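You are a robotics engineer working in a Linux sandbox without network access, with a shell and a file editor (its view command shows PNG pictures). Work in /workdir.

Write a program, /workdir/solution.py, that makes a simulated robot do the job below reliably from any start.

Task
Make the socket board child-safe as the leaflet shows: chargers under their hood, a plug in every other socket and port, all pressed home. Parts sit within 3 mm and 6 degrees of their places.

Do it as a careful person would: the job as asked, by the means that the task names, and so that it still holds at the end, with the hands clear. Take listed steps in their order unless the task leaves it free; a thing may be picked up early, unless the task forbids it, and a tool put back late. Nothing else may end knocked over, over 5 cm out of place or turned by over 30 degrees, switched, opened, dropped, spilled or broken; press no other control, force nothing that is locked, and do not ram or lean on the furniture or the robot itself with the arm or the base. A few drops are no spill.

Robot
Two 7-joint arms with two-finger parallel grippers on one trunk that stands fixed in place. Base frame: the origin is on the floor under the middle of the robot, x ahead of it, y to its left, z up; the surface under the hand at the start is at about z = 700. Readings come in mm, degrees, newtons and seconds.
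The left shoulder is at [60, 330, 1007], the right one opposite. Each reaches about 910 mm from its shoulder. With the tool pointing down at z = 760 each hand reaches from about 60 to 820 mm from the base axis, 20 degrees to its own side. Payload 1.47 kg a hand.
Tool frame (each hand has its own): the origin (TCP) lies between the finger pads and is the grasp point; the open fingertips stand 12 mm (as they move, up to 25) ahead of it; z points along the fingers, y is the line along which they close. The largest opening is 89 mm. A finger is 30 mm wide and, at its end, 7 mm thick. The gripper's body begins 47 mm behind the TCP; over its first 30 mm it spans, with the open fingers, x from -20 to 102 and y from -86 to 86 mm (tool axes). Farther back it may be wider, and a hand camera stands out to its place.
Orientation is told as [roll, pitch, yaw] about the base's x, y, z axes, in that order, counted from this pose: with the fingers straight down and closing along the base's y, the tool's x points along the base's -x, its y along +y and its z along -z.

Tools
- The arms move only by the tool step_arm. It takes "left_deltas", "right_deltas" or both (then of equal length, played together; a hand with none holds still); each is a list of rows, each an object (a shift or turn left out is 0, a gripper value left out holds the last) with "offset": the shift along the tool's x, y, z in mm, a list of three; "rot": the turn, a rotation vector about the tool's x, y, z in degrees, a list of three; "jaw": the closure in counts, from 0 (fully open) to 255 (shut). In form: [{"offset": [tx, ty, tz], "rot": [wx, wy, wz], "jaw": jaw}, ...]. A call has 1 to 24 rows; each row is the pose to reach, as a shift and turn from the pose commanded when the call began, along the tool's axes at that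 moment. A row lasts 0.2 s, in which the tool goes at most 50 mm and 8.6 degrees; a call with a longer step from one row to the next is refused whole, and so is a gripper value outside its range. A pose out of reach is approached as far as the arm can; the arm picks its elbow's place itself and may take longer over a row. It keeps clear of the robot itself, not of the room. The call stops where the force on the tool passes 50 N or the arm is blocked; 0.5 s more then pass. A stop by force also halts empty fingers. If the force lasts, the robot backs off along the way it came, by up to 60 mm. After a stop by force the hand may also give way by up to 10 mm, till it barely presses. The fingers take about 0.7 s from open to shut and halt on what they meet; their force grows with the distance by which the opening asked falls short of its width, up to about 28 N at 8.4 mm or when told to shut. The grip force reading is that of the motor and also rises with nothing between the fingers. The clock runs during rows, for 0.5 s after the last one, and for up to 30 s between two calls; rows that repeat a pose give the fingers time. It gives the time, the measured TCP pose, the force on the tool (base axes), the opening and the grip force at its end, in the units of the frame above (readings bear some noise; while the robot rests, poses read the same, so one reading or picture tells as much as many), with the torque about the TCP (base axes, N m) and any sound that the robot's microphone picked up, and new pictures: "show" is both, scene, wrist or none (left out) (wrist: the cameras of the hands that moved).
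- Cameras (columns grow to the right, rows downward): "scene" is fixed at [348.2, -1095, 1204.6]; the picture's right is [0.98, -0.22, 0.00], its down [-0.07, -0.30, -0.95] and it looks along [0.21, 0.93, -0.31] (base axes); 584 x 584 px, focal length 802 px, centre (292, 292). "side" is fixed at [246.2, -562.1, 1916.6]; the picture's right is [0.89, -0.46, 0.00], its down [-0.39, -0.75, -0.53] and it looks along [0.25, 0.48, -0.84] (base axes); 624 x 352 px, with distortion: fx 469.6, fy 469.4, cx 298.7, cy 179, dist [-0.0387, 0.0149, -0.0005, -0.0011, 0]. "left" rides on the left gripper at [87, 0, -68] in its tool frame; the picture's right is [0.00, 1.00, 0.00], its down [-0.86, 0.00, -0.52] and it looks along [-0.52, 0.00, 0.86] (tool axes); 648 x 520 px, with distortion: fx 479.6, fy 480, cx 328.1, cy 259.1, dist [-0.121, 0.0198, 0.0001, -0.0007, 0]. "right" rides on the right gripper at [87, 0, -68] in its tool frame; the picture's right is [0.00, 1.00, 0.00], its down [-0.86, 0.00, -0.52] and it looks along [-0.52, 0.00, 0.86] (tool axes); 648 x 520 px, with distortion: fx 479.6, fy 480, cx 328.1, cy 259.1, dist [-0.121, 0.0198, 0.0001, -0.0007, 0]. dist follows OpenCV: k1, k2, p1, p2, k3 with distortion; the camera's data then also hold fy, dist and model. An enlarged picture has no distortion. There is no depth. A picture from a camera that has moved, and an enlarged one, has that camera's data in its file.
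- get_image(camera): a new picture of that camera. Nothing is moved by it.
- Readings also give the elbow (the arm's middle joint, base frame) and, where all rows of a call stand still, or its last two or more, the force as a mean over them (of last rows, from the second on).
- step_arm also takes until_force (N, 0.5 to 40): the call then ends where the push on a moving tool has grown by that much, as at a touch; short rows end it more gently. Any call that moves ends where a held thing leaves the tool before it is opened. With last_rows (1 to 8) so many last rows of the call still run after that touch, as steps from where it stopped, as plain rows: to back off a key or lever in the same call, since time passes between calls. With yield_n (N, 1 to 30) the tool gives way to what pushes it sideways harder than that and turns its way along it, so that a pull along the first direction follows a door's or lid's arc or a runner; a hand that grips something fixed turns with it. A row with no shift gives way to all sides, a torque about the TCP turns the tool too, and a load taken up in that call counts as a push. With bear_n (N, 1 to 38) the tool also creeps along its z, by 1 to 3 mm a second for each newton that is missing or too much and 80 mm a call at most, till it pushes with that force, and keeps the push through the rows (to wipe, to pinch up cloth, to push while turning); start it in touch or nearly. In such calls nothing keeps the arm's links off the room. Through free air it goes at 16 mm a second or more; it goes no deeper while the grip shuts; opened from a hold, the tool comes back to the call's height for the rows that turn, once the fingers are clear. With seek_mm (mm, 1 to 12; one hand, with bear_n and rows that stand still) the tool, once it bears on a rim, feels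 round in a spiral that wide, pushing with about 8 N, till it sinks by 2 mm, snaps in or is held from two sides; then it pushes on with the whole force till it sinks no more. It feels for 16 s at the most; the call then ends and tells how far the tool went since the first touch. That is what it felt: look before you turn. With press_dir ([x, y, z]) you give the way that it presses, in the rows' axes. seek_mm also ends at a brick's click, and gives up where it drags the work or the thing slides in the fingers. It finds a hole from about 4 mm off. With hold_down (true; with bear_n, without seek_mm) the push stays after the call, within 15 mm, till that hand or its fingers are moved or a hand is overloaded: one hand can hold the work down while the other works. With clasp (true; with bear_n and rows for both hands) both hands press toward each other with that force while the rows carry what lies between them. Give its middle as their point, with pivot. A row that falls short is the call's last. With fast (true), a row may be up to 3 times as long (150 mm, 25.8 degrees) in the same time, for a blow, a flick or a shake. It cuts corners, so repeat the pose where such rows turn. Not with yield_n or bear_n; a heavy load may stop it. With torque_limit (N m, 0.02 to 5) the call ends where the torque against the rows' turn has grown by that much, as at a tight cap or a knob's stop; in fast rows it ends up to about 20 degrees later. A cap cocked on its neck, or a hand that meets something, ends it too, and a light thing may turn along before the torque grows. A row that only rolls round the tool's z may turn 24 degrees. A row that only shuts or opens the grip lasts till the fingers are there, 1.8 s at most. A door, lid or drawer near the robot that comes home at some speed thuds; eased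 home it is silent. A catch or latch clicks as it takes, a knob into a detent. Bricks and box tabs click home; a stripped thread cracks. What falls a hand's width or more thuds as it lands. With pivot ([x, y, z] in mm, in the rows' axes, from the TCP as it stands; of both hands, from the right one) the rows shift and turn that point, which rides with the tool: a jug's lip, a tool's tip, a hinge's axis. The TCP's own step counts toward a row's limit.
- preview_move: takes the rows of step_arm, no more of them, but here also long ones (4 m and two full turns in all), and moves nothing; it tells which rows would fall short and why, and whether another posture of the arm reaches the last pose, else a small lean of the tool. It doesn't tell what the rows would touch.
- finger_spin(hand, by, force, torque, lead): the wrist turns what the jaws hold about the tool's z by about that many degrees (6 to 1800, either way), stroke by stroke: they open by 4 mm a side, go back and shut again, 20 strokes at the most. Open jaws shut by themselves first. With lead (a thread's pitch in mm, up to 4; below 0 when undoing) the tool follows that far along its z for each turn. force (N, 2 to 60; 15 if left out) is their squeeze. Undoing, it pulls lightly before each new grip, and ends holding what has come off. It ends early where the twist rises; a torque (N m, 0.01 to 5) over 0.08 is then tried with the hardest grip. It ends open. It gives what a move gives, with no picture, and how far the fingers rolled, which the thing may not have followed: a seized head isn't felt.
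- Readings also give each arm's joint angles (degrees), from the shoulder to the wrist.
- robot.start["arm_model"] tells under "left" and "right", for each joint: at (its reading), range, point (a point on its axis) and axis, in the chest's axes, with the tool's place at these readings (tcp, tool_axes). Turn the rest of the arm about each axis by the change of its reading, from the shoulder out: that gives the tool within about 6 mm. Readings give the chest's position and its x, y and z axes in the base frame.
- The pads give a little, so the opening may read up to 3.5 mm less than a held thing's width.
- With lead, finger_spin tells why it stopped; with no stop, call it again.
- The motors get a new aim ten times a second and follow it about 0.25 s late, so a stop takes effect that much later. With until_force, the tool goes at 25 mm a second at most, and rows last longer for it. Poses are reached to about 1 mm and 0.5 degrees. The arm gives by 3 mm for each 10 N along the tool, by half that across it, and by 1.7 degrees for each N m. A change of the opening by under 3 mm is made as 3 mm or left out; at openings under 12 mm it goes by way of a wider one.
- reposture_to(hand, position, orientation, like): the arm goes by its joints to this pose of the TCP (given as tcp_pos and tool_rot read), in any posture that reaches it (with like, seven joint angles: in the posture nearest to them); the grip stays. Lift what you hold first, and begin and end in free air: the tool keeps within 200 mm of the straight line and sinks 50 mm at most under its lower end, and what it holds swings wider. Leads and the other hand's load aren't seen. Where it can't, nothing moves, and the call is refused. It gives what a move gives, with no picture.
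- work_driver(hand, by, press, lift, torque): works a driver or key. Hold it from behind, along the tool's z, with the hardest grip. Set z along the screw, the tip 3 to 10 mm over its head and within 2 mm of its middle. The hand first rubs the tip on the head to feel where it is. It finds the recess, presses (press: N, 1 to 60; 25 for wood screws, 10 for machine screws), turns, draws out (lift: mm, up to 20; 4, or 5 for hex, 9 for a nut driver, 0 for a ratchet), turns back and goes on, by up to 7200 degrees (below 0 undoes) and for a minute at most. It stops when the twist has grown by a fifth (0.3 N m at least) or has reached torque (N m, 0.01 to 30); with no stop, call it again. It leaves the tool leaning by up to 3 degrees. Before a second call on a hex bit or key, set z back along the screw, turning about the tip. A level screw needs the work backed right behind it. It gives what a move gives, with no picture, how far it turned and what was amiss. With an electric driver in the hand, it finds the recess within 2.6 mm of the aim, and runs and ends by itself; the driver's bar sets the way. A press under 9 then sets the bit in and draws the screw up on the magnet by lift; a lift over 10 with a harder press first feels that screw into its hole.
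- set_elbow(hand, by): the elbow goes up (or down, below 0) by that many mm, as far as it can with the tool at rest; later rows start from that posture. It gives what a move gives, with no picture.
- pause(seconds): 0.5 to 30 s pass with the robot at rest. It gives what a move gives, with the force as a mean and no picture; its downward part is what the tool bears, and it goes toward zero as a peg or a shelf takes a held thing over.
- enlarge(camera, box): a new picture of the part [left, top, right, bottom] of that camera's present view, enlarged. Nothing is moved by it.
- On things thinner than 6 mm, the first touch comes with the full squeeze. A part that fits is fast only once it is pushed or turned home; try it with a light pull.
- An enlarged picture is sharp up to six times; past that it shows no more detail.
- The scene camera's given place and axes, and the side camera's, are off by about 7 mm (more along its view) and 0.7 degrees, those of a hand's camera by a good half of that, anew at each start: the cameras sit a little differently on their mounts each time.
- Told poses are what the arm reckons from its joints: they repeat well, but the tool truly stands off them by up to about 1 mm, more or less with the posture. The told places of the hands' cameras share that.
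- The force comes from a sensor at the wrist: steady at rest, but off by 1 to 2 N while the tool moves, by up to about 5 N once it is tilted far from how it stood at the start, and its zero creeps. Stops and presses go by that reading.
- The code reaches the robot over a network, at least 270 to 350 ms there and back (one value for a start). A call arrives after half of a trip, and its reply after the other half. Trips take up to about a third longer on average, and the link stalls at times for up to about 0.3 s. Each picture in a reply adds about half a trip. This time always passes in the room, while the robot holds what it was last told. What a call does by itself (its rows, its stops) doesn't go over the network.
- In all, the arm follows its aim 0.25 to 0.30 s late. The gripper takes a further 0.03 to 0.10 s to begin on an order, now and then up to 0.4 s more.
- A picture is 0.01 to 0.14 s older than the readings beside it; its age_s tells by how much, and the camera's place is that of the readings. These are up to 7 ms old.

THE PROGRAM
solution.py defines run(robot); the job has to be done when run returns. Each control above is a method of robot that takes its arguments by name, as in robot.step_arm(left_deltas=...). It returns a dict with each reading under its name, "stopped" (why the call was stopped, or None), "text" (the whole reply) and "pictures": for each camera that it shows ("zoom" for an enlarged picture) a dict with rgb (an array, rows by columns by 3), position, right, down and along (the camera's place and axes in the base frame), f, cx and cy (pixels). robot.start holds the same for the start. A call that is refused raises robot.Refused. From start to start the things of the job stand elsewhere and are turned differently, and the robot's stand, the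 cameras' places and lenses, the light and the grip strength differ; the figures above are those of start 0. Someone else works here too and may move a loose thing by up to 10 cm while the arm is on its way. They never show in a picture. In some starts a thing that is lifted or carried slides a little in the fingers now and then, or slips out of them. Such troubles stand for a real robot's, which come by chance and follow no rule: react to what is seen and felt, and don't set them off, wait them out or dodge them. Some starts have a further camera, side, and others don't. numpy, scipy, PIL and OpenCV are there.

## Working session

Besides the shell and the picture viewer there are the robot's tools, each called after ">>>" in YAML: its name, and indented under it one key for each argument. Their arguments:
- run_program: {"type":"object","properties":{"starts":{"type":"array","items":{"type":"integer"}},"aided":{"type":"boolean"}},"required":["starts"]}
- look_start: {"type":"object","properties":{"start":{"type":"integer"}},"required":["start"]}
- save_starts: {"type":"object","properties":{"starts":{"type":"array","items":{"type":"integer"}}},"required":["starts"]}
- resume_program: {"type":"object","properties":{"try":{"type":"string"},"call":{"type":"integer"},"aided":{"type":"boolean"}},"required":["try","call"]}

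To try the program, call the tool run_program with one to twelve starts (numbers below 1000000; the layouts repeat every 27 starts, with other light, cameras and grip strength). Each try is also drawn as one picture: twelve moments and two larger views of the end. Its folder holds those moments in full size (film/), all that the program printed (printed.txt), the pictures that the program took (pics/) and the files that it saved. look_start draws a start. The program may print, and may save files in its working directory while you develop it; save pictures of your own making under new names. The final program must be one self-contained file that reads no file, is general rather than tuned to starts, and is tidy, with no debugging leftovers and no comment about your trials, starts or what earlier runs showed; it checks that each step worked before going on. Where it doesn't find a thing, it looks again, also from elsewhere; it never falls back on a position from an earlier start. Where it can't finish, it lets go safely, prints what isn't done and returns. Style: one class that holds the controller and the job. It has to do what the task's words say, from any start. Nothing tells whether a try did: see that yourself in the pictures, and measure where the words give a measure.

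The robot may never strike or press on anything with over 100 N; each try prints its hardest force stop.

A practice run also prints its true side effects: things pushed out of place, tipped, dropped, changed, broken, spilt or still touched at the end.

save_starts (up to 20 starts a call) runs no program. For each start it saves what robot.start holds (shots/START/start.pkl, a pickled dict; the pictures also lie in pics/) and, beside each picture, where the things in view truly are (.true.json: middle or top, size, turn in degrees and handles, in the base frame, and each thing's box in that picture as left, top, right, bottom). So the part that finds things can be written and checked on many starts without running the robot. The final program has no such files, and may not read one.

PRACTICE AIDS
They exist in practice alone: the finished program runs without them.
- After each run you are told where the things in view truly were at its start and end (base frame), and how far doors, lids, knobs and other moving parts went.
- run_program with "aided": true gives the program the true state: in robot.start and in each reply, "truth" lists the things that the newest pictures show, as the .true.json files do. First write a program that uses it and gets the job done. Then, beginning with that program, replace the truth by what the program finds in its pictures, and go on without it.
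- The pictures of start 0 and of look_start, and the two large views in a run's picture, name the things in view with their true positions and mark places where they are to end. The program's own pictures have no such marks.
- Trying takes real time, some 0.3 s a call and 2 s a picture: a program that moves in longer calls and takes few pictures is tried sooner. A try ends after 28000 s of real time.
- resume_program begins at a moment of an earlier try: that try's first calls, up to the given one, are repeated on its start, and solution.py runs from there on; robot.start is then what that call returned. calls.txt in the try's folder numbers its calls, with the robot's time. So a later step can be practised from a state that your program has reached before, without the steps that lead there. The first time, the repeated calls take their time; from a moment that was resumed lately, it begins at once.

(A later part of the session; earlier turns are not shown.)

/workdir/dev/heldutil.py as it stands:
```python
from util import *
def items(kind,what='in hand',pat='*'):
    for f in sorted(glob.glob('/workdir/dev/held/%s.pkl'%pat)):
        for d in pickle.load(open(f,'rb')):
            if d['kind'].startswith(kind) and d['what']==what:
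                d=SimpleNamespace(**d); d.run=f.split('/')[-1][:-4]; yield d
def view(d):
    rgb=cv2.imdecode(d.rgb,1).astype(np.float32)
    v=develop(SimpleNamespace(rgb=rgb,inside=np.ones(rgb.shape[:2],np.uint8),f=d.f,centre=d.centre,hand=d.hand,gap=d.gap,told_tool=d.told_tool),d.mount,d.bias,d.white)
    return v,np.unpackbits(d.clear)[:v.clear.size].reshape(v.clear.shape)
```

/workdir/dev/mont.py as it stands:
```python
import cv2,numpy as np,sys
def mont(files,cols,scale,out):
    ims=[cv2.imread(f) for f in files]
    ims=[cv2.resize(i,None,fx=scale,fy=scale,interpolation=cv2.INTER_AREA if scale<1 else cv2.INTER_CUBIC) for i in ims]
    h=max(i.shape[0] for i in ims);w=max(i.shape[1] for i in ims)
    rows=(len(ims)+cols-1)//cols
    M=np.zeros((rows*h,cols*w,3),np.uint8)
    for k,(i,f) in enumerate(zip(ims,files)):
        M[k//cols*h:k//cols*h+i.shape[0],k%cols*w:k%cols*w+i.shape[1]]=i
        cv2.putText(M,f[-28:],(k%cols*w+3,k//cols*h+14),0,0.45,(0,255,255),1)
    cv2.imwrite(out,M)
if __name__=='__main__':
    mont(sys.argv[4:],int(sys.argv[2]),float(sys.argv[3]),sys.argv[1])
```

```bash
cd /workdir && cat src/g_handle.py
```

```text
    # ------------------------------------------------------------ taking and leaving parts

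    def forget(self, item):
        self.loose = [other for other in self.loose if other is not item]

    def inspect(self, item):
        """Measures how a loose part lies, from two sides or more."""
        kind, views, seen_from = item.kind, [], []
        guess = middle_of(kind, item.frame)
        self.attempt = SimpleNamespace(kind=kind, place=guess, tool=None)
        least = 3 if self.setbacks_of(item) else 2
        while len(views) < least + 2:
            hand = self.go_to_see(self.hands_for(guess), guess, 190 + 2 * kind.radius, kind.radius, seen_from, item)
            views.append(self.look(hand, guess + 1.15 * (kind.radius + 8) * np.vstack([np.eye(3), -np.eye(3)])))
            if len(views) >= least:
                latest = views[-3:]
                floor = heights_at(self.ground, guess + lattice([-30, 0, 30], [-30, 0, 30], [0])).min()
                frame, share = locate(kind, latest, [self.clear_for(view, kind, item) for view in latest], guess,
                                      min(floor, self.level))
                self.note("inspect", kind, frame, share, latest)
                if share > 0.5:
                    item.frame = frame
                    return
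                if share < 0.25:
                    break
        self.forget(item)
        self.astray = True
        raise RuntimeError(f"the {kind.name} is not where it was")

    def withdraw(self, hand, gap):
        """Opens the fingers and draws them back the way they came."""
        self.set_gap(hand, gap)
        self.held = None
        self.glide(hand, backed(self.tool(hand), APPROACH), 18.0)

    def last_look(self, hand, item, rough):
        """Corrects a part's pose from just before the grasp: by its own outline, or by the board that hems it in."""
        kind, before = item.kind, self.board
        base = BOARD_PIECES[4]
        if rough and (abs((inverse(self.board @ base.frame) @ item.frame)[:2, 3]) < base.half[:2] + 20).all():
            self.track_board(self.look(hand))
            item.frame = self.board @ inverse(before) @ item.frame
            return
        view = self.look_at(hand, kind, item.frame, 10)
        frame, share = follow(kind, [item.frame], view, self.clear_for(view, kind, item), [1.5, 1.5, 0.7, 1, 1, 2])
        self.note("before the grasp", kind, frame, share, [view])
        if share < 0.35 or apart(frame, item.frame)[0] > 6:
            raise RuntimeError(f"the {kind.name} is not seen where it was")
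        item.frame = frame

    def pick(self, item, carry):
        """Takes a part, after a last look at it, and lifts it."""
        kind, hand, gap = item.kind, carry.hand, opening_for(carry.width, carry.skew)
        self.attempt.tool = skewed(kind, item.frame, carry.skew) @ carry.grasp
        self.travel(hand, backed(self.attempt.tool, APPROACH), gap)
        self.last_look(hand, item, carry.rough)
        target = skewed(kind, item.frame, carry.skew) @ carry.grasp
        way_in = np.array([backed(target, share * APPROACH) for share in (0.95, 0.8, 0.6, 0.4, 0.2, 0.1, 0, 0)])
        if not self.play(hand, way_in, until_force=7) and apart(self.tool(hand), target)[0] > 2.5:
            self.glide(hand, backed(self.tool(hand), APPROACH), 18.0)
            raise RuntimeError(f"the fingers met something on the way to the {kind.name}")
        self.set_gap(hand, 0)
        width = max(self.gap(hand) + 1, 5.0) if carry.rough else carry.width
        if abs(self.gap(hand) + 1 - width) > 2.8:
            self.withdraw(hand, max(gap, self.gap(hand) + 5))
            raise RuntimeError(f"the fingers did not close on the {kind.name} as planned")
        self.forget(item)
        in_hand = inverse(carry.grasp)
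        self.held = SimpleNamespace(item=item, kind=kind, hand=hand, frame=in_hand, width=width, seat=carry.seat,
                                    contact=apply(in_hand, carry.contact[None])[0], taken_at=target, rough=carry.rough)
        self.glide(hand, shifted(self.tool(hand), UP * LIFT), 12.0)

    def check_grip(self):
        if self.gap(self.held.hand) < (1.2 if self.held.rough else self.held.width - 4):
            raise RuntimeError(f"the {self.held.kind.name} has slipped out of the fingers")

    def measure_held(self):
        """Measures how the part sits in the fingers, between which it may have slid or turned."""
        self.check_grip()
        held = self.held
        view = self.look_at(held.hand, held.kind, self.tool(held.hand) @ held.frame, 10)
        clear = view.clear if held.kind is CHARGER else self.clear_for(view, held.kind)
        basis = view.tool @ pose(held.contact)
        guesses = [basis @ pose([x, 0, z], about(1, pitch)) @ pose(-held.contact) @ held.frame
                   for pitch, x, z in lattice([0, -12, 12, -24, 24], [0, -5, 5], [0, 5])]
        frame, share = follow(held.kind, guesses, view, clear, [3, 0.9, 3, 1, 5, 1], basis)
        self.note("in hand", held.kind, frame, share, [view])
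        if share < 0.35:
            raise RuntimeError(f"the {held.kind.name} is not to be made out in the fingers")
        held.frame = inverse(view.tool) @ frame
        return view

    def put_down(self, target):
        """Lowers the tool to this pose, or till it feels a touch, and leaves the part there."""
        held, hand = self.held, self.held.hand
        self.check_grip()
        self.play(hand, np.array([shifted(target, UP * height) for height in (20, 15, 10, 7, 5, 3, 1.5, 0, -1, -1)]),
                  until_force=4)
        held.item.frame = self.tool(hand) @ held.frame
        self.withdraw(hand, opening_for(held.width + 6 * held.rough))
        self.loose.append(held.item)

    def carry_to(self, end):
        """Leaves the held part in this pose."""
        held = self.held
        for _ in range(1 if held.rough else 2):
            if not held.rough:
                self.measure_held()
            self.travel(held.hand, shifted(end @ inverse(held.frame), UP * 22))
        self.put_down(end @ inverse(held.frame))

    # ------------------------------------------------------------ seating parts

    def choose_seat(self):
        """The number and the pose on the board of the free seat that suits the part best as it is held."""
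        held, arm = self.held, self.arms[self.held.hand]
        options = [(number, held.kind.seats[number] @ twin) for number in self.free_seats(held.kind)
                   for twin in held.kind.twins]
        tools = np.array([self.board @ seat @ inverse(held.frame) for _, seat in options])
        room = room_cost(margins_of(self.heights()), shifted(tools, UP * 1.5), np.full(len(tools), held.width))
        cost = room + reach_cost(arm, tools) + [5 * (number != held.seat) for number, _ in options]
        for i in np.argsort(cost):
            if np.isfinite(cost[i]) and within_reach(arm, tools[i]):
                return options[i]
        raise RuntimeError(f"no free seat can be reached with the {held.kind.name} held so")

    def over_seat(self, seat, height):
        """The tool's pose that holds the part at this height over its seat."""
        return self.board @ shifted(seat, UP * height) @ inverse(self.held.frame)

    def height_over(self, seat):
        return (inverse(self.board @ seat) @ self.tool(self.held.hand) @ self.held.frame)[2, 3]

    def come_over_seat(self):
        """Carries the part over a seat, following the board if that has been moved."""
        hand, kind = self.held.hand, self.held.kind
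        height = CHARGER.top + PAD_HEIGHT + 15 if kind is HOOD else kind.entry + 25
        for _ in range(3):
            number, seat = self.choose_seat()
            before = self.board
            self.travel(hand, self.over_seat(seat, height))
            self.check_grip()
            if self.track_board(self.look(hand)) is None:
                self.find_board([other for other in HANDS if other != hand])
            elif apart(before, self.board)[0] < 10:
                self.measure_held()
                if kind is HOOD:
                    self.glide(hand, self.over_seat(seat, height))
                return number, seat
        raise RuntimeError("the board does not stay put")

    def line_up(self, seat):
        """Brings the part just over its seat, by pictures that show both."""
        hand, height = self.held.hand, self.held.kind.entry + HOVER
        self.glide(hand, self.over_seat(seat, height), 5.0, until_force=7)
        for _ in range(4):
            if self.track_board(self.look(hand), (2, 2, 1, 0.2, 0.2, 0.5)) is None and self.held.kind is not HOOD:
                raise RuntimeError("the board is not where it was")
            self.track_board(self.measure_held(), IN_PLACE)
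            distance, angle = apart(self.tool(hand) @ self.held.frame, self.board @ shifted(seat, UP * height))
            self.note("line up", distance, angle)
            if distance < 2 and angle < 1.5:
                return
            self.glide(hand, self.over_seat(seat, height), 5.0, until_force=7)
        raise RuntimeError("the part does not come to rest over its seat")

    def begin_press(self, hand, point):
        """Notes what a hand reads before it presses on this point: the force and the tool's rotation."""
        tool = self.tool(hand)
        return SimpleNamespace(hand=hand, force=self.force(hand), rotation=tool[:3, :3], normal=self.board[:3, 2],
                               point=apply(inverse(tool), point[None]), snapped=False)

    def push(self, press):
        return (self.force(press.hand) - press.force) @ press.normal

    def listen(self, press):
        press.snapped = press.snapped or "snap" in str(self.reading.get("heard"))

    def bear_down(self, press, force, most):
        """Shifts the tool's aim toward this push along the board's normal, away from any push or lean across it."""
        hand, normal, tool = press.hand, press.normal, self.tool(press.hand)
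        step = np.clip(ARM_GIVE * (force - self.push(press)), -most, most)
        across = self.force(hand) - press.force - self.push(press) * normal
        outward = unit((tool[:3, 3] - self.arms[hand].shoulder) * [1, 1, 0])
        shift = SIDE_GIVE * across - step * (normal + OUTWARD_GIVE * outward)
        lean = np.clip(rotvec_of(press.rotation @ tool[:3, :3].T), -0.7, 0.7)
        shares = np.array([[0.4], [0.8], [1.0], [1.0]])
        self.play(hand, pose(tool[:3, 3] + shares * shift, turn(shares * lean) @ tool[:3, :3]))
        self.listen(press)
        self.note("bear", step, lean, self.force(hand) - press.force, self.reading.get("heard"))

    def follow_tilt(self, press):
        """Turns the tool along with the board, which may tip when it is pressed beyond the mat's edge."""
        tool = self.tool(press.hand)
        point = apply(tool, press.point)[0]
        if press.snapped or point[0] > self.mat_edge()[0]:
            return
        self.track_board(self.look(press.hand), TIPPING)
        tilt = swing(press.normal, self.board[:3, 2])
        if np.linalg.norm(tilt) > 0.8:
            self.glide(press.hand, pose(point, turn(tilt)) @ pose(-point) @ tool)
            self.listen(press)
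            press.normal, press.rotation = self.board[:3, 2], turn(tilt) @ press.rotation
            self.note("tilt", tilt, self.force(press.hand) - press.force)

    def press_up_to(self, press, force):
        """Presses ever harder, till the push reaches this force or the part has snapped home."""
        for _ in range(12):
            if self.push(press) > (min(force, 12) if press.snapped else force):
                return
            self.bear_down(press, min(self.push(press) + 8, force + 3), 6.0)
            self.follow_tilt(press)

    def ease_off(self, press):
        for _ in range(5):
            if self.push(press) < 4:
                return
            self.bear_down(press, 1.0, 12.0)

    def engage(self, seat, press, feel):
        """Lets the part into the seat under a light push, and feels round for that unless it is plainly in."""
        hand, entry = press.hand, self.held.kind.entry
        heights = (HOVER - 1, HOVER - 1, 2, 0, -1.5, -3, -4.5, -4.5)
        self.play(hand, np.array([self.over_seat(seat, entry + height) for height in heights]), until_force=9)
        self.listen(press)
        self.press_up_to(press, 7)
        self.note("engage", (inverse(self.board @ seat) @ self.tool(hand) @ self.held.frame)[:3, 3] - UP * entry, self.force(hand) - press.force)
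        if not press.snapped and (feel or self.height_over(seat) > entry - 5):
            self.ease_off(press)
            down = self.tool(hand)[:3, :3].T @ -press.normal
            self.play(hand, self.tool(hand)[None], bear_n=10, seek_mm=4, press_dir=down.tolist())
            self.listen(press)
            self.follow_tilt(press)
            self.note("engage", (inverse(self.board @ seat) @ self.tool(hand) @ self.held.frame)[:3, 3] - UP * entry, self.force(hand) - press.force)

    def seat_height(self, hand, kind, seat):
        """How far a part stands out of this seat, as seen; None if it isn't seen there."""
        self.track_board(self.look(hand), (3, 3, 1, 0.2, 0.2, 1), [(kind, self.board @ seat)])
        view = self.look_at(hand, kind, self.board @ seat, 22)
        self.track_board(view, IN_PLACE, [(kind, self.board @ seat)])
        home = self.board @ seat
        frame, share = follow(bare_body(kind), home @ pose(np.outer([0, 4, 9], UP)), view, self.clear_for(view, kind),
                              [0.4, 0.4, 4, 1, 1, 1], home)
        self.note("seated", kind, frame, share, [view], (inverse(home) @ frame)[:3, 3])
        return (inverse(home) @ frame)[2, 3] if share > 0.35 else None

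    def insert(self):
        """Seats the held part and lets go of it."""
        held, hand, kind = self.held, self.held.hand, self.held.kind
        self.measure_held()
        number, seat = self.come_over_seat()
        for attempt in range(3):
            self.line_up(seat)
            board, press = self.board, self.begin_press(hand, (self.tool(hand) @ held.frame)[:3, 3])
            self.engage(seat, press, feel=attempt > 0)
            if press.snapped or self.height_over(seat) < kind.entry - 2.5:
                self.press_up_to(press, kind.press)
            self.ease_off(press)
            sunk, self.board = self.height_over(seat) < min(kind.entry - 6, 6), board
            if press.snapped or sunk:
                self.withdraw(hand, opening_for(held.width))
                return self.confirm(hand, held.item, number, seat, press.snapped)
            self.glide(hand, self.over_seat(seat, kind.entry + HOVER + 8), 4.0)
            self.measure_held()
        raise RuntimeError(f"the {kind.name} does not go in")

    def confirm(self, hand, item, number, seat, pressed):
        """Checks that a part is home, if need be from other sides; presses it in if it stands out or made no snap."""
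        kind, seen_from = item.kind, []
        for attempt in range(5):
            height = self.seat_height(hand, kind, seat)
            if height is not None and height < 2.0 and pressed:
                self.seated[kind.name][number] = seat
                return
            item.frame = self.board @ shifted(seat, UP * max(height or 0, 0))
            self.loose.append(item)
            if attempt == 4 or attempt > 1 and height is None:
                raise RuntimeError(f"the {kind.name} is not seated")
            if height is not None and (attempt or not pressed):
                self.press_with_tips(hand, kind, item.frame)
                pressed = True
            self.go_to_see([hand], middle_of(kind, item.frame), 190 + 2 * kind.radius, kind.radius, seen_from, item)
            self.forget(item)

    def seat_under(self, item):
        """The number and the pose on the board of a free seat in which a part already sticks, or None."""
        for number, twin in itertools.product(self.free_seats(item.kind), item.kind.twins):
            seat = item.kind.seats[number] @ twin
            x, y, z = (inverse(self.board @ seat) @ item.frame)[:3, 3]
            if np.hypot(x, y) < 3 and z < item.kind.entry - 3 and apart(self.board @ seat, item.frame)[1] < 8:
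                return number, seat
        return None

    def press_with_tips(self, hand, kind, frame):
        """Presses on the top of a part with the shut fingers."""
        top = apply(frame, [[0, 0, kind.top]])[0]
        tools = backed(pose(top, frame[:3, :3] @ about(2, np.arange(0, 360, 90)) @ FINGERS_DOWN), tip_reach(0))
        target = tools[np.argmin(reach_cost(self.arms[hand], tools))]
        self.travel(hand, backed(target, 15), 0)
        board, press = self.board, self.begin_press(hand, top + 15 * frame[:3, 2])
        self.glide(hand, backed(target, -2), 3.0, until_force=5)
        self.press_up_to(press, kind.press)
        self.ease_off(press)
        self.glide(hand, backed(self.tool(hand), APPROACH), 8.0)
        self.board = board

    # ------------------------------------------------------------ the whole job

    def lies_far(self, item):
        return min(np.linalg.norm(arm.shoulder - item.frame[:3, 3]) for arm in self.arms.values()) > FAR_OFF

    def next_carry(self, item, goals, pressing):
        """A carry toward the goals; a rough one for a part that is hemmed in, hard to reach or has often failed."""
        setbacks = self.setbacks_of(item)
        scene = (margins_of(prop_up(self.heights(item), item.kind, item.frame)), self.mat, self.level,
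                 [attempt.tool for attempt in setbacks if attempt.tool is not None])
        carry = plan(self.arms, item.kind, item.frame, goals, pressing, *scene)
        if carry is None or len(setbacks) > 2 or self.lies_far(item) and carry.cost > 22:
            carry = plan_clearing(self.arms, item.kind, item.frame, self.board, *scene) or carry
        self.note("plan", carry)
        return carry

    def fetch(self, item, goals, pressing=True):
        """Gets a part into a grasp that can bring it to one of these poses, if need be by way of other rests."""
        for _ in range(8):
            carry, rakes = self.next_carry(item, goals, pressing), []
            hoods = [other for other in self.loose if other.kind is HOOD and other is not item]
            if hoods and self.lies_far(item) and (carry is None or carry.rough and carry.cost > 12):
                arm = self.arms[self.hands_for(item.frame[:3, 3])[0]]
                rakes = raking_poses(arm, item.kind, item.frame, margins_of(self.heights(item)))
            if rakes:
                self.rake_in(item, hoods[0], rakes)
            elif carry is None:
                raise RuntimeError(f"there is no way to take the {item.kind.name}")
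            else:
                self.pick(item, carry)
                if carry.seat is not None:
                    return carry
                self.carry_to(carry.end)
            self.inspect(item)
        raise RuntimeError(f"the {item.kind.name} does not come to lie handily")

    def rake_in(self, item, hood, rakes):
        """Draws a part that lies beyond reach nearer with the hood, and lays the hood back where it was."""
        self.inspect(hood)
        home, carry = hood.frame, self.fetch(hood, dict(enumerate(rakes)), pressing=False)
        hand, outward = carry.hand, unit(carry.end[:3, 2] * [1, 1, 0])
        self.travel(hand, shifted(carry.end @ carry.grasp, UP * LIFT - STROKE * outward))
        self.measure_held()
        behind = carry.end @ inverse(self.held.frame)
        self.glide(hand, shifted(behind, UP * LIFT), 12.0, until_force=10)
        self.glide(hand, behind, 4.0, until_force=4)
        self.glide(hand, shifted(self.tool(hand), -STROKE * outward), 5.0, until_force=10)
        item.frame = shifted(item.frame, (self.tool(hand) - behind)[:3, 3] * [1, 1, 0] + 5 * outward)
        self.glide(hand, shifted(self.tool(hand), UP * LIFT + 12 * outward), 6.0)
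        self.carry_to(hood.frame)
        self.inspect(hood)
        spots, safe = free_spots(HOOD, home, margins_of(self.heights(hood)), self.mat, self.level)
        for _, rests in itertools.islice(stations(HOOD, spots[:1], safe), 1):
            self.carry_to(self.fetch(hood, dict(enumerate(rests)), pressing=False).end)

    def deliver(self, item):
        """Brings one part into a seat, or presses it home if it already sticks in one."""
        self.inspect(item)
        place = self.seat_under(item)
        if place is not None and len(self.setbacks_of(item)) < 2:
            self.forget(item)
            self.confirm(self.active, item, *place, pressed=False)
        else:
            self.fetch(item, self.free_seats(item.kind))
            self.insert()

    def recover(self):
        """After a setback, a part still held goes back to where it was taken, and the hand ends open and clear."""
        held = self.held
        if held is None:
            return
        hand, self.astray = held.hand, True
        try:
            self.check_grip()
            self.glide(hand, shifted(self.tool(hand), UP * 20), 8.0)
            target = held.item.frame @ inverse(held.frame)
            target = target if apart(target, held.taken_at)[1] < 12 else held.taken_at
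            self.travel(hand, shifted(target, UP * 22))
            self.put_down(target)
        except self.troubles:
            if self.gap(hand) > 3:
                drop = self.tool(hand)[2, 3] - self.level + MAT_HEIGHT
                self.glide(hand, shifted(self.tool(hand), -UP * drop), 5.0, until_force=5)
            self.withdraw(hand, opening_for(max(self.gap(hand), held.width)))

    def fill(self, kind):
        """Fills the seats of one kind, for as long as there is hope."""
        setbacks = in_vain = 0
        while self.free_seats(kind) and setbacks < 14 and in_vain < 4:
            items = [item for item in self.loose if item.kind is kind]
            self.attempt = None
            try:
                if self.astray or not items:
                    self.survey(SURVEYS[in_vain % 2])
                    in_vain += 1
                else:
                    in_vain = 0
                    self.deliver(min(items, key=lambda item: (len(self.setbacks_of(item)), item.frame[0, 3])))
            except self.troubles as setback:
                print(f"Setback: {setback}.")
                setbacks += 1
                self.setbacks += [self.attempt] if self.attempt else []
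                self.recover()

    def work(self):
        try:
            for hand in HANDS:
                self.straighten(hand)
            self.first_survey()
            for kind in LEAFLET_ORDER:
                if kind is not HOOD or not self.free_seats(CHARGER):
                    self.fill(kind)
            self.activate(None)
        except self.troubles as setback:
            print(f"Stopped: {setback}.")
        missing = [f"{len(kind.seats) - len(self.seated[kind.name])} x {kind.name}" for kind in LEAFLET_ORDER
                   if len(self.seated[kind.name]) < len(kind.seats)]
        print(f"Not done: {', '.join(missing)}." if missing else "All parts are seated.")

    def note(self, *_):
        pass


def run(robot):
    SocketBoardJob(robot).work()
```

```bash
cd /workdir/dev && cat hook_trace.py; cat hook_log.py; cat hook_drop.py; cat tr.sh; bash tr.sh 029_start51 421 445; bash tr.sh 029_start51 590 685
```

```text
RESUME = None


class Traced(SocketBoardJob):
    """Prints and draws what the job measures."""
    def __init__(self, robot, out='.'):
        JOB[:] = [self]; self.base = 0; self.robot = robot; self.reading = robot.start
        if not RESUME: super().__init__(robot)
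        else: self.restore(RESUME)
        self.out = out; self.trace = open(out + '/trace.txt', 'w'); self.count = 0
    def say(self, *a):
        self.trace.write('[%d %.0f] ' % (self.robot._n - 1, self.reading['time_s']) + ' '.join(str(x) for x in a) + '\n'); self.trace.flush()
    def note(self, what, *a):
        f = lambda x: np.round(x, 1).tolist() if isinstance(x, (float, np.ndarray, np.floating)) else x
        if what == 'plan':
            c = a[0]
            if c is None: return self.say('plan None')
            return self.say('plan', c.hand, 'w', c.width, 'skew', c.skew, 'seat', 'R' if c.rough else c.seat, 'cost %.1f' % c.cost, 'pitch %.0f' % angle_between(c.grasp[:3, 2], -UP),
                            'end', f(c.end[:3, 3]), 'tilt %.0f' % angle_between(c.end[:3, 2], UP), 'tooltilt %.0f' % angle_between((c.end @ c.grasp)[:3, 2], -UP))
        if len(a) >= 4 and hasattr(a[0], 'pieces'):
            kind, frame, share, views = a[:4]
            extra = [np.round(x, 2).tolist() for x in a[4:]]
            if what == 'in hand':
                d = inverse(views[0].tool) @ frame @ inverse(self.held.frame)
                extra = ['moved', f(apply(d, self.held.contact[None])[0] - self.held.contact), f(rotvec_of(d[:3, :3]))]
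            self.say(what, kind.name, f(middle_of(kind, frame)), 'tilt %.0f yaw %.0f' % (angle_between(frame[:3, 2], UP), np.degrees(np.arctan2(frame[1, 0], frame[0, 0]))), 'share %.2f' % share, *extra)
            for k, v in enumerate(views):
                im = np.clip(v.rgb[:, :, ::-1], 0, 255).astype(np.uint8).copy()
                for p in kind.pieces:
                    cv2.polylines(im, [cv2.convexHull(np.int32(np.clip(project(v, apply(frame, p.points)), -9999, 9999) * 8))], True, (0, 255, 0), 1, cv2.LINE_AA, 3)
                if kind.mark is not None: cv2.polylines(im, [np.int32(project(v, apply(frame, kind.mark)) * 8)], True, (255, 255, 0), 1, cv2.LINE_AA, 3)
                for p in project(v, apply(self.board, BOARD_LINES.points)):
                    if abs(p).max() < 5000: cv2.circle(im, (int(p[0] * 8), int(p[1] * 8)), 10, (0, 0, 255), -1, cv2.LINE_AA, 3)
                cv2.putText(im, '%d %s %.2f' % (self.robot._n - 1, what, share), (4, 22), 0, 0.8, (0, 255, 255), 2, cv2.LINE_AA)
                cv2.imwrite('%s/v%04d_%s%d.jpg' % (self.out, self.robot._n - 1, what.replace(' ', ''), k), im)
            return
        self.say(what, *[f(x) for x in a])
    def track_board(self, view, *a, **k):
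        before = self.board; m = super().track_board(view, *a, **k)
        if m is None: self.say('board lost')
        else:
            d = inverse(before) @ self.board
            self.say('board %.2f %d/%d' % (m.share, m.count, len(m.lines.points)), np.round(d[:3, 3], 2).tolist(), np.round(rotvec_of(d[:3, :3]), 2).tolist())
        return m
    def list_parts(self, views):
        super().list_parts(views); self.say('listed', [(i.kind.name[:5], np.round(middle_of(i.kind, i.frame)).astype(int).tolist()) for i in self.loose])
    def play(self, hand, poses, gap=None, **o):
        ok = super().play(hand, poses, gap, **o)
        if not ok: self.say('STOP', self.reading['stopped'], self.force(hand))
        if self.reading.get('heard'): self.say('HEARD', self.reading['heard'])
        return ok
    def deliver(self, item):
        state = {k: v for k, v in vars(self).items() if k not in ('robot', 'trace', 'loose', 'out', 'reading', 'base', 'skip', 'fails', 'troubles') and not callable(v)}
        state['at_kind'] = item.kind.name; state['attempt'] = None; state['setbacks'] = [{**vars(i), 'kind': i.kind.name} for i in self.setbacks]
        state['loose'] = [{**vars(i), 'kind': i.kind.name} for i in self.loose]
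        import gzip
        with gzip.open('%s/state%04d.pkl' % (self.out, self.robot._n - 1 + self.base), 'wb', 1) as f: pickle.dump(state, f)
        self.say('=== deliver', item.kind.name, np.round(middle_of(item.kind, item.frame)))
        super().deliver(item)
    def restore(self, path):
        import gzip
        state = pickle.load(gzip.open(path)); kinds = {k.name: k for k in LEAFLET_ORDER}
        state['loose'] = [SimpleNamespace(**{**i, 'kind': kinds[i['kind']]}) for i in state['loose']]
        state['setbacks'] = [SimpleNamespace(**{**i, 'kind': kinds[i['kind']]}) for i in state.get('setbacks', [])]; self.astray = False; self.attempt = None
        vars(self).update(state); self.troubles = (RuntimeError, ValueError, cv2.error, self.robot.Refused); self.base = int(path[-8:-4])
        self.first_survey = lambda: None; self.skip = 2
    skip = 0; fails = 0; at_kind = None
    def fill(self, kind):
        if self.at_kind in (None, kind.name): self.at_kind = None; super().fill(kind)
    def straighten(self, hand):
        if self.skip: self.skip -= 1; return
        before = self.joints(hand); super().straighten(hand); self.say('straighten', hand, np.round(before))
    def follow_route(self, hand, poses, gap):
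        r = super().follow_route(hand, poses, gap)
        if not r: self.say('NO ROUTE', np.round(self.joints(hand)), np.round(posture(self.arms[hand], poses[-1]).joints))
        return r
    def recover(self):
        import sys, traceback; self.say('SETBACK', sys.exc_info()[1]); self.fails += 1
        if sys.exc_info()[0] is not RuntimeError: print(traceback.format_exc())
        if self.fails >= MOST_FAILS: raise SystemExit_('too many setbacks')
        super().recover()


MOST_FAILS = 10
_follow = follow
def follow(kind, frames, view, clear, spread, basis=None):
    r = _follow(kind, frames, view, clear, spread, basis)
    with open('follows.pkl', 'ab') as f:
        pickle.dump(dict(kind=kind.name, bare=len(kind.coloured) < len(kind.pieces) and not kind.outlet, frames=np.array(frames), call=JOB[0].robot._n - 1, clear=np.packbits(clear), spread=spread, basis=basis, result=r,
                         mount=JOB[0].mount, bias=JOB[0].bias, white=JOB[0].white, told_mount=JOB[0].told_mount), f)
    return r
JOB = []
class SystemExit_(Exception): pass


def run(robot):
    job = Traced(Logged(robot))
    try: job.work()
    except SystemExit_: print('aborted')
    finally: print('time', job.reading['time_s'], 'calls', job.robot._n)
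import pickle, time as _time


class Logged:
    """Records every call and reply; pictures go to PNG files."""
    def __init__(self, robot):
        self._r = robot; self.Refused = robot.Refused; self.start = robot.start
        self._f = open('log.pkl', 'wb'); self._n = 0
        self._put('start', {}, robot.start)
    def _put(self, name, kw, reply):
        if isinstance(reply, dict):
            reply = dict(reply)
            reply['pictures'] = {k: {**p, 'rgb': cv2.imencode('.png', p['rgb'], [cv2.IMWRITE_PNG_COMPRESSION, 1])[1]} for k, p in reply.get('pictures', {}).items()}
        pickle.dump((name, kw, reply), self._f); self._f.flush(); self._n += 1
    def __getattr__(self, name):
        def call(**kw):
            try:
                reply = getattr(self._r, name)(**kw)
            except self.Refused as e:
                self._put(name, kw, 'REFUSED ' + str(e)); raise
            self._put(name, kw, reply)
            return reply
        return call
DROPS = {'two-pin plug': 3, 'port plug': 4, 'charger': 3, 'hood': 1, 'three-pin plug': 6}
SEED = 1
MOST_FAILS = 22


class Dropping(Traced):
    """Lets each part fall once, somewhere near the board."""
    def come_over_seat(self):
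        kind, hand = self.held.kind, self.held.hand
        key = (kind.name, len(self.seated[kind.name])); done = globals().setdefault('DONE', set())
        if key not in done and key[1] < DROPS[kind.name]:
            done.add(key); rng = np.random.default_rng([SEED, len(done)])
            number, seat = self.choose_seat(); end = self.over_seat(seat, 60); goal = posture(self.arms[hand], end)
            route = self.route(hand, end, goal)
            near = np.flatnonzero(np.linalg.norm((route[:, :3, 3] - end[:3, 3])[:, :2], axis=1) < 130)
            i = rng.choice(near); self.play(hand, route[:i + 1]); self.say('FORCED DROP', np.round(self.tool(hand)[:3, 3]))
            self.set_gap(hand, self.gap(hand) + 12); self.set_gap(hand, 0); self.check_grip()
        return super().come_over_seat()


def run(robot):
    job = Dropping(Logged(robot))
    try: job.work()
    except SystemExit_: print('aborted')
    finally: print('time', job.reading['time_s'], 'calls', job.robot._n)
#!/bin/bash
# tr.sh RUN FROM TO [all]: the trace between two calls
f=$(ls -d /workdir/runs/$1*)/trace.txt
awk -F'[][ ]' -v a=${2:-0} -v b=${3:-99999} '$2>=a && $2<=b' $f | if [ -z "$4" ]; then grep -v "bear\|\] board [0-9]\|engage\|line up"; else cat; fi | cut -c1-${W:-170}
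[421 677] STOP stopped in row 13 (right hand): the held thing left the tool; the commanded pose is now the measured one [ 0.1 -0.6  0.2]
[421 677] SETBACK the move was stopped: stopped in row 13 (right hand): the held thing left the tool; the commanded pose is now the measured one
[433 694] straighten right [ 10.  14.  26.  81. -26.  61.  40.]
[442 703] listed [('port ', [634, -321, 744]), ('port ', [588, -322, 741]), ('port ', [680, -321, 739]), ('port ', [506, 92, 760]), ('hood', [699, -407, 742]), ('charg', 
[442 703] === deliver port plug [506.  92. 760.]
[594 935] seated port plug [437.9, 103.1, 759.9] tilt 1 yaw -10 share 1.00 [0.57, -0.18, -1.29]
[594 935] === deliver charger [537. 404. 753.]
[595 942] straighten right [  26.   31.   28.  104.  -23.   49. -104.]
[601 948] inspect charger [535.1, 404.2, 756.6] tilt 178 yaw -115 share 0.25
[606 956] inspect charger [535.2, 407.1, 759.6] tilt 4 yaw 91 share 0.44
[611 968] inspect charger [535.3, 408.2, 759.5] tilt 5 yaw -90 share 0.34
[611 968] SETBACK the charger is not where it was
[621 988] straighten left [  9.  13.  26.  81. -26.  60.  40.]
[630 997] listed [('hood', [699, -408, 742]), ('charg', [665, 403, 752]), ('charg', [601, 404, 754]), ('charg', [463, 166, 706])]
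[630 997] === deliver charger [463. 166. 706.]
[631 1008] straighten right [ 16.  13.  17.  82. -24.  59.  39.]
[637 1017] inspect charger [464.3, 162.2, 712.0] tilt 92 yaw -180 share 0.18
[637 1017] SETBACK the charger is not where it was
[647 1033] straighten left [  8.  13.  27.  81. -26.  60.  40.]
[656 1043] listed [('hood', [699, -407, 743]), ('charg', [665, 403, 752]), ('charg', [600, 403, 754]), ('charg', [578, -436, 715])]
[656 1043] === deliver charger [ 578. -436.  715.]
[662 1058] inspect charger [575.3, -432.2, 714.4] tilt 89 yaw -107 share 0.08
[662 1058] SETBACK the charger is not where it was
[672 1073] straighten right [  1.  14.  36.  82. -30.  61.  43.]
[681 1081] listed [('hood', [699, -408, 741]), ('charg', [666, 403, 751]), ('charg', [601, 404, 754]), ('charg', [537, 404, 755])]
[681 1081] === deliver charger [601. 404. 754.]
```

```bash
cd /workdir/dev && ls ../runs/029_start51/v06[01]* && cat show.py && python show.py ../runs/029_start51 601 606 611 637 662
```

```text
../runs/029_start51/v0601_inspect0.jpg
../runs/029_start51/v0601_inspect1.jpg
../runs/029_start51/v0606_inspect0.jpg
../runs/029_start51/v0606_inspect1.jpg
../runs/029_start51/v0606_inspect2.jpg
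../runs/029_start51/v0611_inspect0.jpg
../runs/029_start51/v0611_inspect1.jpg
../runs/029_start51/v0611_inspect2.jpg
import sys,glob
from mont import mont
run=sys.argv[1]; files=[]
for n in sys.argv[2:]: files+=sorted(glob.glob('%s/v%04d*.jpg'%(run,int(n))))
cols=min(4,len(files)); mont(files,cols,0.7 if cols>2 else 1,'/workdir/dev/m1.png')
```

View /workdir/dev/m1.png

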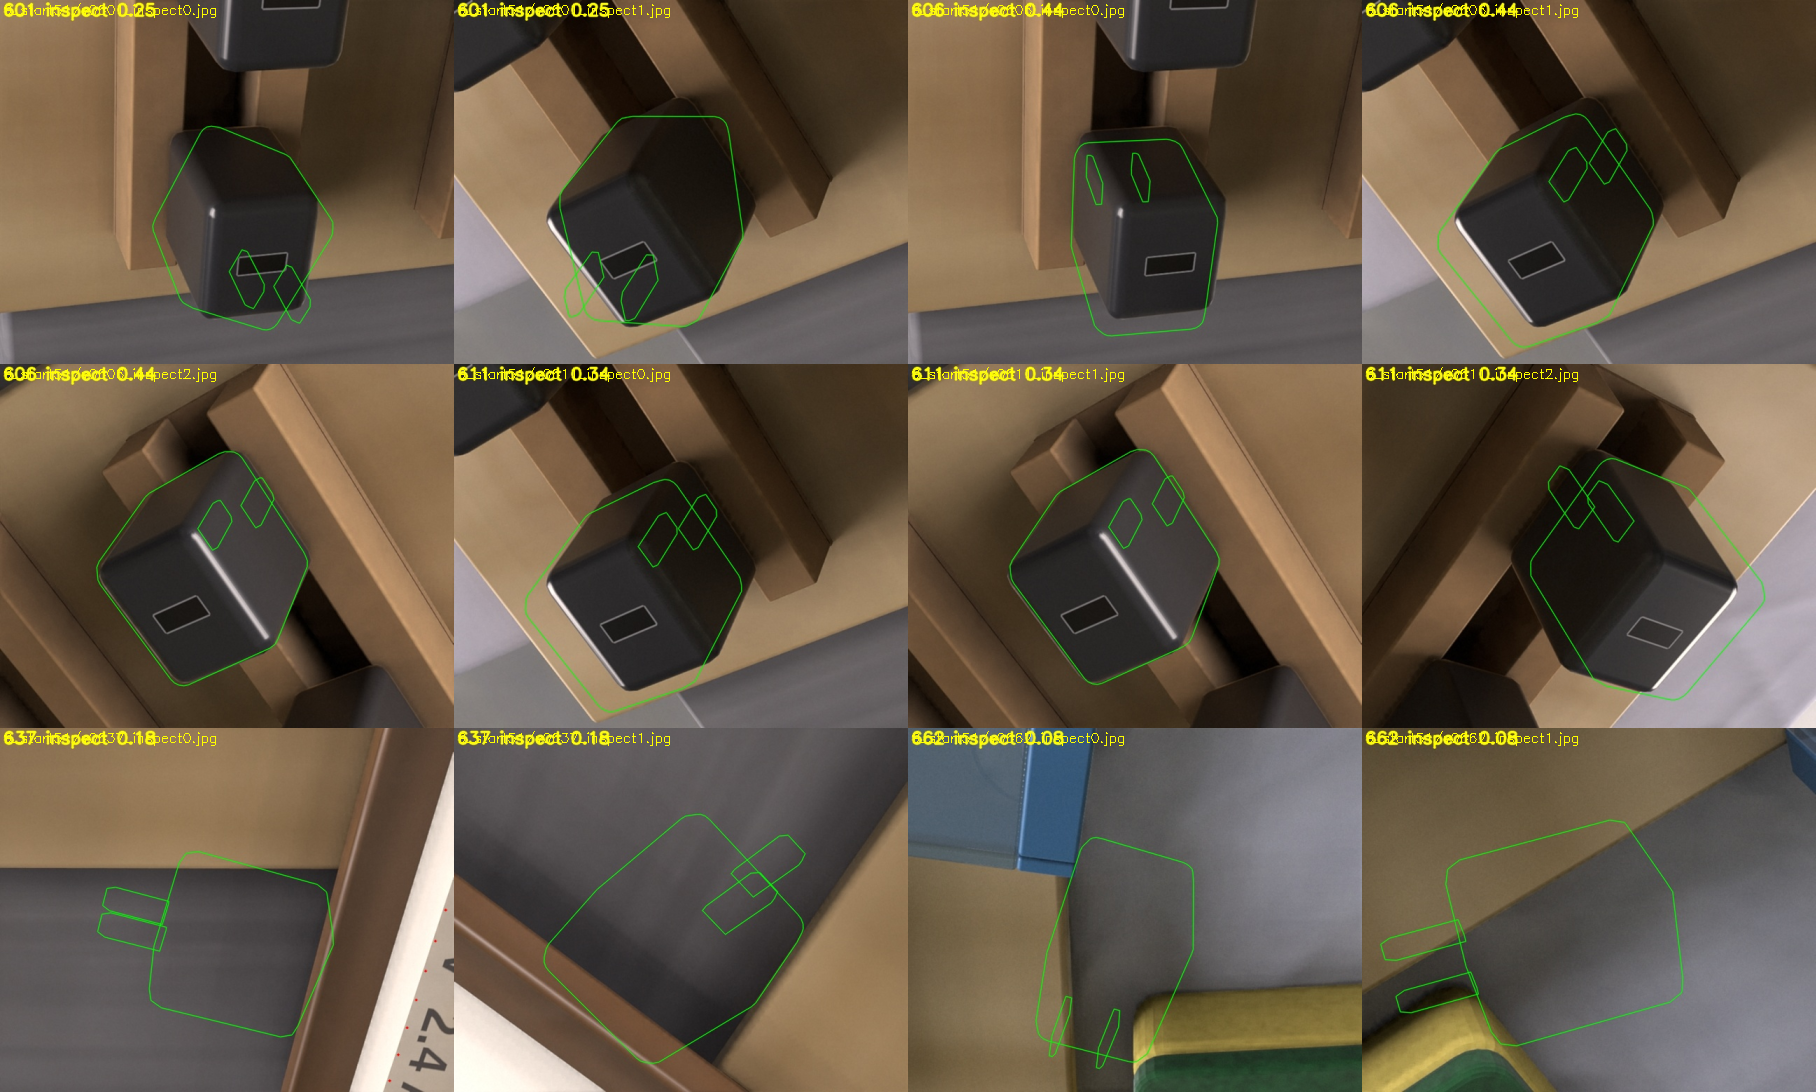

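```bash
cd /workdir/dev && ls && cat t26.py t30.py logs.py | head -150
```

```text
ba.pkl
ba.py
base.py
build.py
collect_held.py
ed.py
ends.py
grid.py
held
heldutil.py
hoodf.pkl
hook_collect.py
hook_drop.py
hook_log.py
hook_survey.py
hook_trace.py
kin.py
logs.py
m1.png
m2.png
mont.py
moves.py
o1.txt
o2.txt
rect.py
rect2.py
replay.py
rp.py
show.py
sm.py
sol.py
sol_021.py
src_021
src_024
src_027
t1.py
t10.py
t11.py
t12.py
t13.py
t14.py
t15.py
t16.py
t17.py
t18.py
t19.py
t2.py
t20.py
t21.py
t22.py
t23.py
t24.py
t25.py
t26.py
t27.py
t28.py
t29.py
t3.py
t30.py
t31.py
t4.py
t5.py
t6.py
t7.py
t8.py
t9.py
tr.sh
truth.pkl
util.py
world11.pkl
from util import *
def scene_of(run,c,kind):
    job=job_at('/workdir/runs/'+run,c); item=[i for i in job.loose if i.kind is kind][0]
    return job,item,(margins_of(prop_up(job.heights(item),kind,item.frame)),job.mat,job.level,[])
if __name__=='__main__':
  ims=[]
  for run,c,kind in (('024_start37',306,THREE_PIN),('024_start40',684,HOOD)):
    job,item,scene=scene_of(run,c,kind); f=item.frame; print(describe(kind,f),f[:3,2],'leaflet',job.leaflet[:3,3])
    G=grasps_of(kind.name); T=f@G.tool; room=room_cost(scene[0],T,G.width); ok=np.isfinite(room)
    for h,arm in job.arms.items():
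        r=reach_cost(arm,T); print(h,'room ok',ok.sum(),'reach ok',(ok&np.isfinite(r)).sum(),'least stretch',np.sort(stretch(arm,T[ok]))[:3])
        for i in np.flatnonzero(ok&np.isfinite(r))[:400:12]:
            P=[posture(arm,w) for w in (T[i],backed(T[i],APPROACH),shifted(T[i],UP*40))]
            print('   w',G.width[i],'tilt %.0f'%angle_between(T[i][:3,2],-UP),'stretch %.0f'%stretch(arm,T[i]),[p and round(p.cost,1) for p in P])
    P=list(rough_pinches(kind,f,scene[0],[])); print('rough',len(P),sorted(float(stretch(job.arms['left' if kind is THREE_PIN else 'right'],p[1])) for p in P)[:3])
    H=job.heights(); im=cv2.applyColorMap(np.uint8(np.clip((H-695)*2.5,0,255)),cv2.COLORMAP_JET); ims.append(im[150:800,150:560])
  tile(ims,2,0.8)
from heldutil import *
import importlib.util
k=CHARGER
def meas(v,clear,hf,contact):
    basis=v.tool@pose(contact)
    g=[basis@pose([x,0,z],about(1,p))@pose(-contact)@hf for p,x,z in lattice([0,-12,12,-24,24],[0,-5,5],[0,5])]
    return follow(k,g,v,clear,[3,0.9,3,1,5,1],basis)
for d in items('charger'):
    v,clear=view(d); hf=inverse(v.tool)@d.expected; t=time.time()
    f,s=meas(v,clear,hf,d.contact); a=apart(f,d.found); e=apart(f,v.tool@d.first)
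    if a[0]>0.7 or a[1]>1.5 or s<0.72: print(d.run,d.call,d.count,'old %.2f new %.2f'%(d.share,s),'diff %.1f %.1f'%a,'from first %.1f %.1f'%e,'%.1fs'%(time.time()-t))
run='../runs/025_start37'; S=state_of(run,371+296)
G=grasps_of('charger'); 
v=view_at(run,384,S); hf=inverse(v.tool)@placed(k,about(2,90),np.array([664.1,304.8,792.7])); contact=middle_of(k,hf)*[1,0,1]
for c in (384,390,393,400,403,406,418,424,440):
    v=view_at(run,c,S); f,s=meas(v,v.clear,hf,contact); hf=inverse(v.tool)@f
    print(c,'%.2f'%s,middle_of(k,hf),'pitch %.1f'%angle_between(hf[:3,2],-UP))
import pickle,cv2,glob
def load(run):
    out=[]
    with open(run+'/log.pkl','rb') as f:
        while True:
            try: name,kw,rep=pickle.load(f)
            except EOFError: break
            out.append((name,kw,rep))
    return out
def decode(rep):
    rep=dict(rep); rep['pictures']={k:{**p,'rgb':cv2.imdecode(p['rgb'],1)} for k,p in rep['pictures'].items()}
    return rep
```

```bash
cd /workdir && du -sh runs && df -h . | tail -1 && ls runs | tr '\n' ' '
```

```text
8.5G	runs
/dev/vda        252G   11G   71G  13% /
003_start0 004_start0 005_start0 006_start0 007_start0 008_start0 009_start7 010_start11 010_start3 011_start10 011_start11 011_start12 011_start3 012_start11 013_start11 014_start11 015_start11 016_start11 017_start11 018_start11 019_start0 019_start3 019_start7 020_start3 021_start0 021_start3 021_start7 022_start28 022_start29 022_start31 022_start32 022_start33 022_start35 023_start29 024_start36 024_start37 024_start39 024_start40 024_start41 024_start42 025_start37 026_start40 027_start43 027_start44 027_start45 027_start46 027_start47 027_start48 028_start45 029_start49 029_start50 029_start51 029_start52 029_start53 029_start62 
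```

```bash
cd /workdir/dev && cat util.py heldutil.py collect_held.py; cat replay.py; ls held | wc -l
```

```text
import sys; sys.path.insert(0,'/workdir/dev')
from sol import *
import sol, pickle, time, logs, glob
np.set_printoptions(precision=2,suppress=True,linewidth=170)
TRUTH=pickle.load(open('/workdir/dev/truth.pkl','rb'))
def true_board(s):
    b=[x for x in TRUTH[s%27] if x['name']=='socket board'][0]
    R=about(2,b['yaw']); return pose(np.array(b['centre'])+R@[-1,-11,17.5],R)
def told_mounts(start):
    out={}
    for h in ('left','right'):
        R=Rotation.from_euler('xyz',start[h+'_tool_rot'],degrees=True).as_matrix()@FINGERS_DOWN
        out[h]=inverse(pose(start[h+'_tcp_pos'],R))@told_frame(start['pictures'][h])
    return out
def views_of(run):
    L=logs.load(run); M=told_mounts(L[0][2]); out=[]; last=L[0][2]
    for k,(name,kw,rep) in enumerate(L):
        if not isinstance(rep,dict): continue
        if 'left_finger_gap' in rep: last=rep
        if name in('get_image','enlarge'):
            h=kw['camera']; p=list(logs.decode(rep)['pictures'].values())[0]
            v=view_of(p,h,M[h],last[h+'_finger_gap']); v.hand=h; v.zoom=name=='enlarge'; v.call=k
            out.append(develop(v,M[h],np.zeros(3),np.ones(3)))
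    return out,M
def bgr(v,gain=1): return np.clip(v.rgb[:,:,::-1]*gain,0,255).astype(np.uint8).copy()
def dots(im,px,col,r=1):
    for p in px:
        if abs(p).max()<5000: cv2.circle(im,(int(p[0]*8),int(p[1]*8)),int(r*8),col,-1,cv2.LINE_AA,3)
def tile(ims,cols,scale=1,out='/workdir/dev/m1.png'):
    ims=[cv2.resize(i,None,fx=scale,fy=scale,interpolation=cv2.INTER_AREA if scale<1 else cv2.INTER_CUBIC) for i in ims]
    ims=[i if i.ndim==3 else cv2.cvtColor(i,cv2.COLOR_GRAY2BGR) for i in ims]
    h=max(i.shape[0] for i in ims);w=max(i.shape[1] for i in ims)
    M=np.zeros(((len(ims)+cols-1)//cols*h,cols*w,3),np.uint8)
    for k,i in enumerate(ims): M[k//cols*h:k//cols*h+i.shape[0],k%cols*w:k%cols*w+i.shape[1]]=i
    cv2.imwrite(out,M)
def label(im,t): cv2.putText(im,t,(4,16),0,0.55,(0,255,255),1,cv2.LINE_AA); return im
def draw(im,v,kind,frame,col=(0,255,0)):
    for p in kind.pieces:
        h=cv2.convexHull(np.int32(np.clip(project(v,apply(frame,p.points)),-9999,9999)*8)); cv2.polylines(im,[h],True,col,1,cv2.LINE_AA,3)
    if kind.mark is not None: cv2.polylines(im,[np.int32(project(v,apply(frame,kind.mark))*8)],True,(255,255,0),1,cv2.LINE_AA,3)
def cutview(v,P,half,size=200):
    sc=size/(2*half/grain(v,P)); sh=size/2-sc*project(v,P)
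    im=cv2.warpAffine(bgr(v),np.c_[np.eye(2)*sc,sh],(size,size),flags=cv2.INTER_CUBIC)
    return im,SimpleNamespace(f=v.f*sc,centre=v.centre*sc+sh,camera=v.camera)
def describe(kind,f):
    return '%s tilt %.0f yaw %.0f'%(np.round(middle_of(kind,f),1),angle_between(f[:3,2],UP),np.degrees(np.arctan2(f[1,0],f[0,0])))
KIND={k.name:k for k in LEAFLET_ORDER}
def load_sets(run):
    D=pickle.load(open(run+'/sets.pkl','rb')); V,M=views_of(run)
    for v in V: develop(v,D['mount'][v.hand],np.zeros(3),D['white'][v.hand])
    return D,{v.call:v for v in V}
import gzip
def state_of(run,call):
    f=[f for f in sorted(glob.glob(run+'/state*.pkl')) if int(f[-8:-4])<=call][-1]
    return SimpleNamespace(**pickle.load(gzip.open(f)))
_L={}
def view_at(run,call,S):
    if run not in _L: _L[run]=logs.load(run)
    L=_L[run]; name,kw,rep=L[call]; h=kw['camera']
    last=[r for _,_,r in L[:call+1] if isinstance(r,dict) and 'left_finger_gap' in r][-1]
    v=view_of(list(logs.decode(rep)['pictures'].values())[0],h,S.told_mount[h],last[h+'_finger_gap']); v.hand=h
    return develop(v,S.mount[h],S.bias[h],S.white[h])
def job_at(run,call):
    S=state_of(run,call); job=SocketBoardJob.__new__(SocketBoardJob); job.__dict__.update(vars(S))
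    job.loose=[SimpleNamespace(**{**i,'kind':KIND[i['kind']]}) for i in S.loose]
    return job
def say_plan(kind,frame,c):
    return None if c is None else '%s w%.0f sk%d seat %s cost %.1f pitch %.0f picktilt %.0f endtilt %.0f end %s'%(c.hand,c.width,c.skew,c.seat,c.cost,angle_between(c.grasp[:3,2],-UP),angle_between((frame@c.grasp)[:3,2],-UP),angle_between((c.end@c.grasp)[:3,2],-UP),describe(kind,c.end))
from util import *
def items(kind,what='in hand',pat='*'):
    for f in sorted(glob.glob('/workdir/dev/held/%s.pkl'%pat)):
        for d in pickle.load(open(f,'rb')):
            if d['kind'].startswith(kind) and d['what']==what:
                d=SimpleNamespace(**d); d.run=f.split('/')[-1][:-4]; yield d
def view(d):
    rgb=cv2.imdecode(d.rgb,1).astype(np.float32)
    v=develop(SimpleNamespace(rgb=rgb,inside=np.ones(rgb.shape[:2],np.uint8),f=d.f,centre=d.centre,hand=d.hand,gap=d.gap,told_tool=d.told_tool),d.mount,d.bias,d.white)
    return v,np.unpackbits(d.clear)[:v.clear.size].reshape(v.clear.shape)
import sys,pickle,os; sys.path.insert(0,'/workdir/dev')
RUN=sys.argv[1]
src=open(RUN+'/solution.py').read().split('import pickle, time as _time')[0]
exec(src)
from replay import *
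out=[]
class J(SocketBoardJob):
    def keep(s,what,kind,view,expected,**k):
        out.append(dict(what=what,kind=kind.name,call=s.robot._n-1,rgb=cv2.imencode('.png',np.uint8(np.clip(view.rgb,0,255)))[1],f=view.f,centre=view.centre,hand=view.hand,gap=view.gap,told_tool=view.told_tool,
            mount=s.mount[view.hand],bias=s.bias[view.hand],white=s.white[view.hand],expected=expected,board=s.board,**k))
    def note(s,what,*a):
        if what=='in hand':
            kind,frame,share,views=a; h=s.held; h.count=getattr(h,'count',0)+1
            if h.count==1: h.first=h.frame
            s.keep(what,kind,views[0],views[0].tool@h.frame,found=frame,share=share,contact=h.contact,count=h.count,first=h.first,width=h.width,
                   clear=np.packbits(views[0].clear if kind is CHARGER else s.clear_for(views[0],kind)))
        if what=='before the grasp':
            kind,frame,share,views=a; item=s.cur
            s.keep(what,kind,views[0],item.frame,found=frame,share=share,clear=np.packbits(s.clear_for(views[0],kind,item)))
    def last_look(s,hand,item,b): s.cur=item; super().last_look(hand,item,b)
try: J(Replay(RUN)).work()
except Diverged as e: print(e)
pickle.dump(out,open('held/%s.pkl'%os.path.basename(RUN),'wb')); print(RUN,len(out))
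import logs
class Diverged(BaseException): pass
class Replay:
    class Refused(Exception): pass
    def __init__(s,run,stop=None):
        s.L=logs.load(run); s.start=logs.decode(s.L[0][2]); s._n=1; s.stop=stop
    def __getattr__(s,name):
        def call(**kw):
            if s._n>=len(s.L) or (s.stop and s._n>=s.stop): raise Diverged('end at %d'%s._n)
            n,k,rep=s.L[s._n]
            if n!=name: raise Diverged('call %d: %s instead of %s'%(s._n,name,n))
            s._n+=1
            if isinstance(rep,str): raise s.Refused(rep)
            return logs.decode(rep)
        return call
9
```

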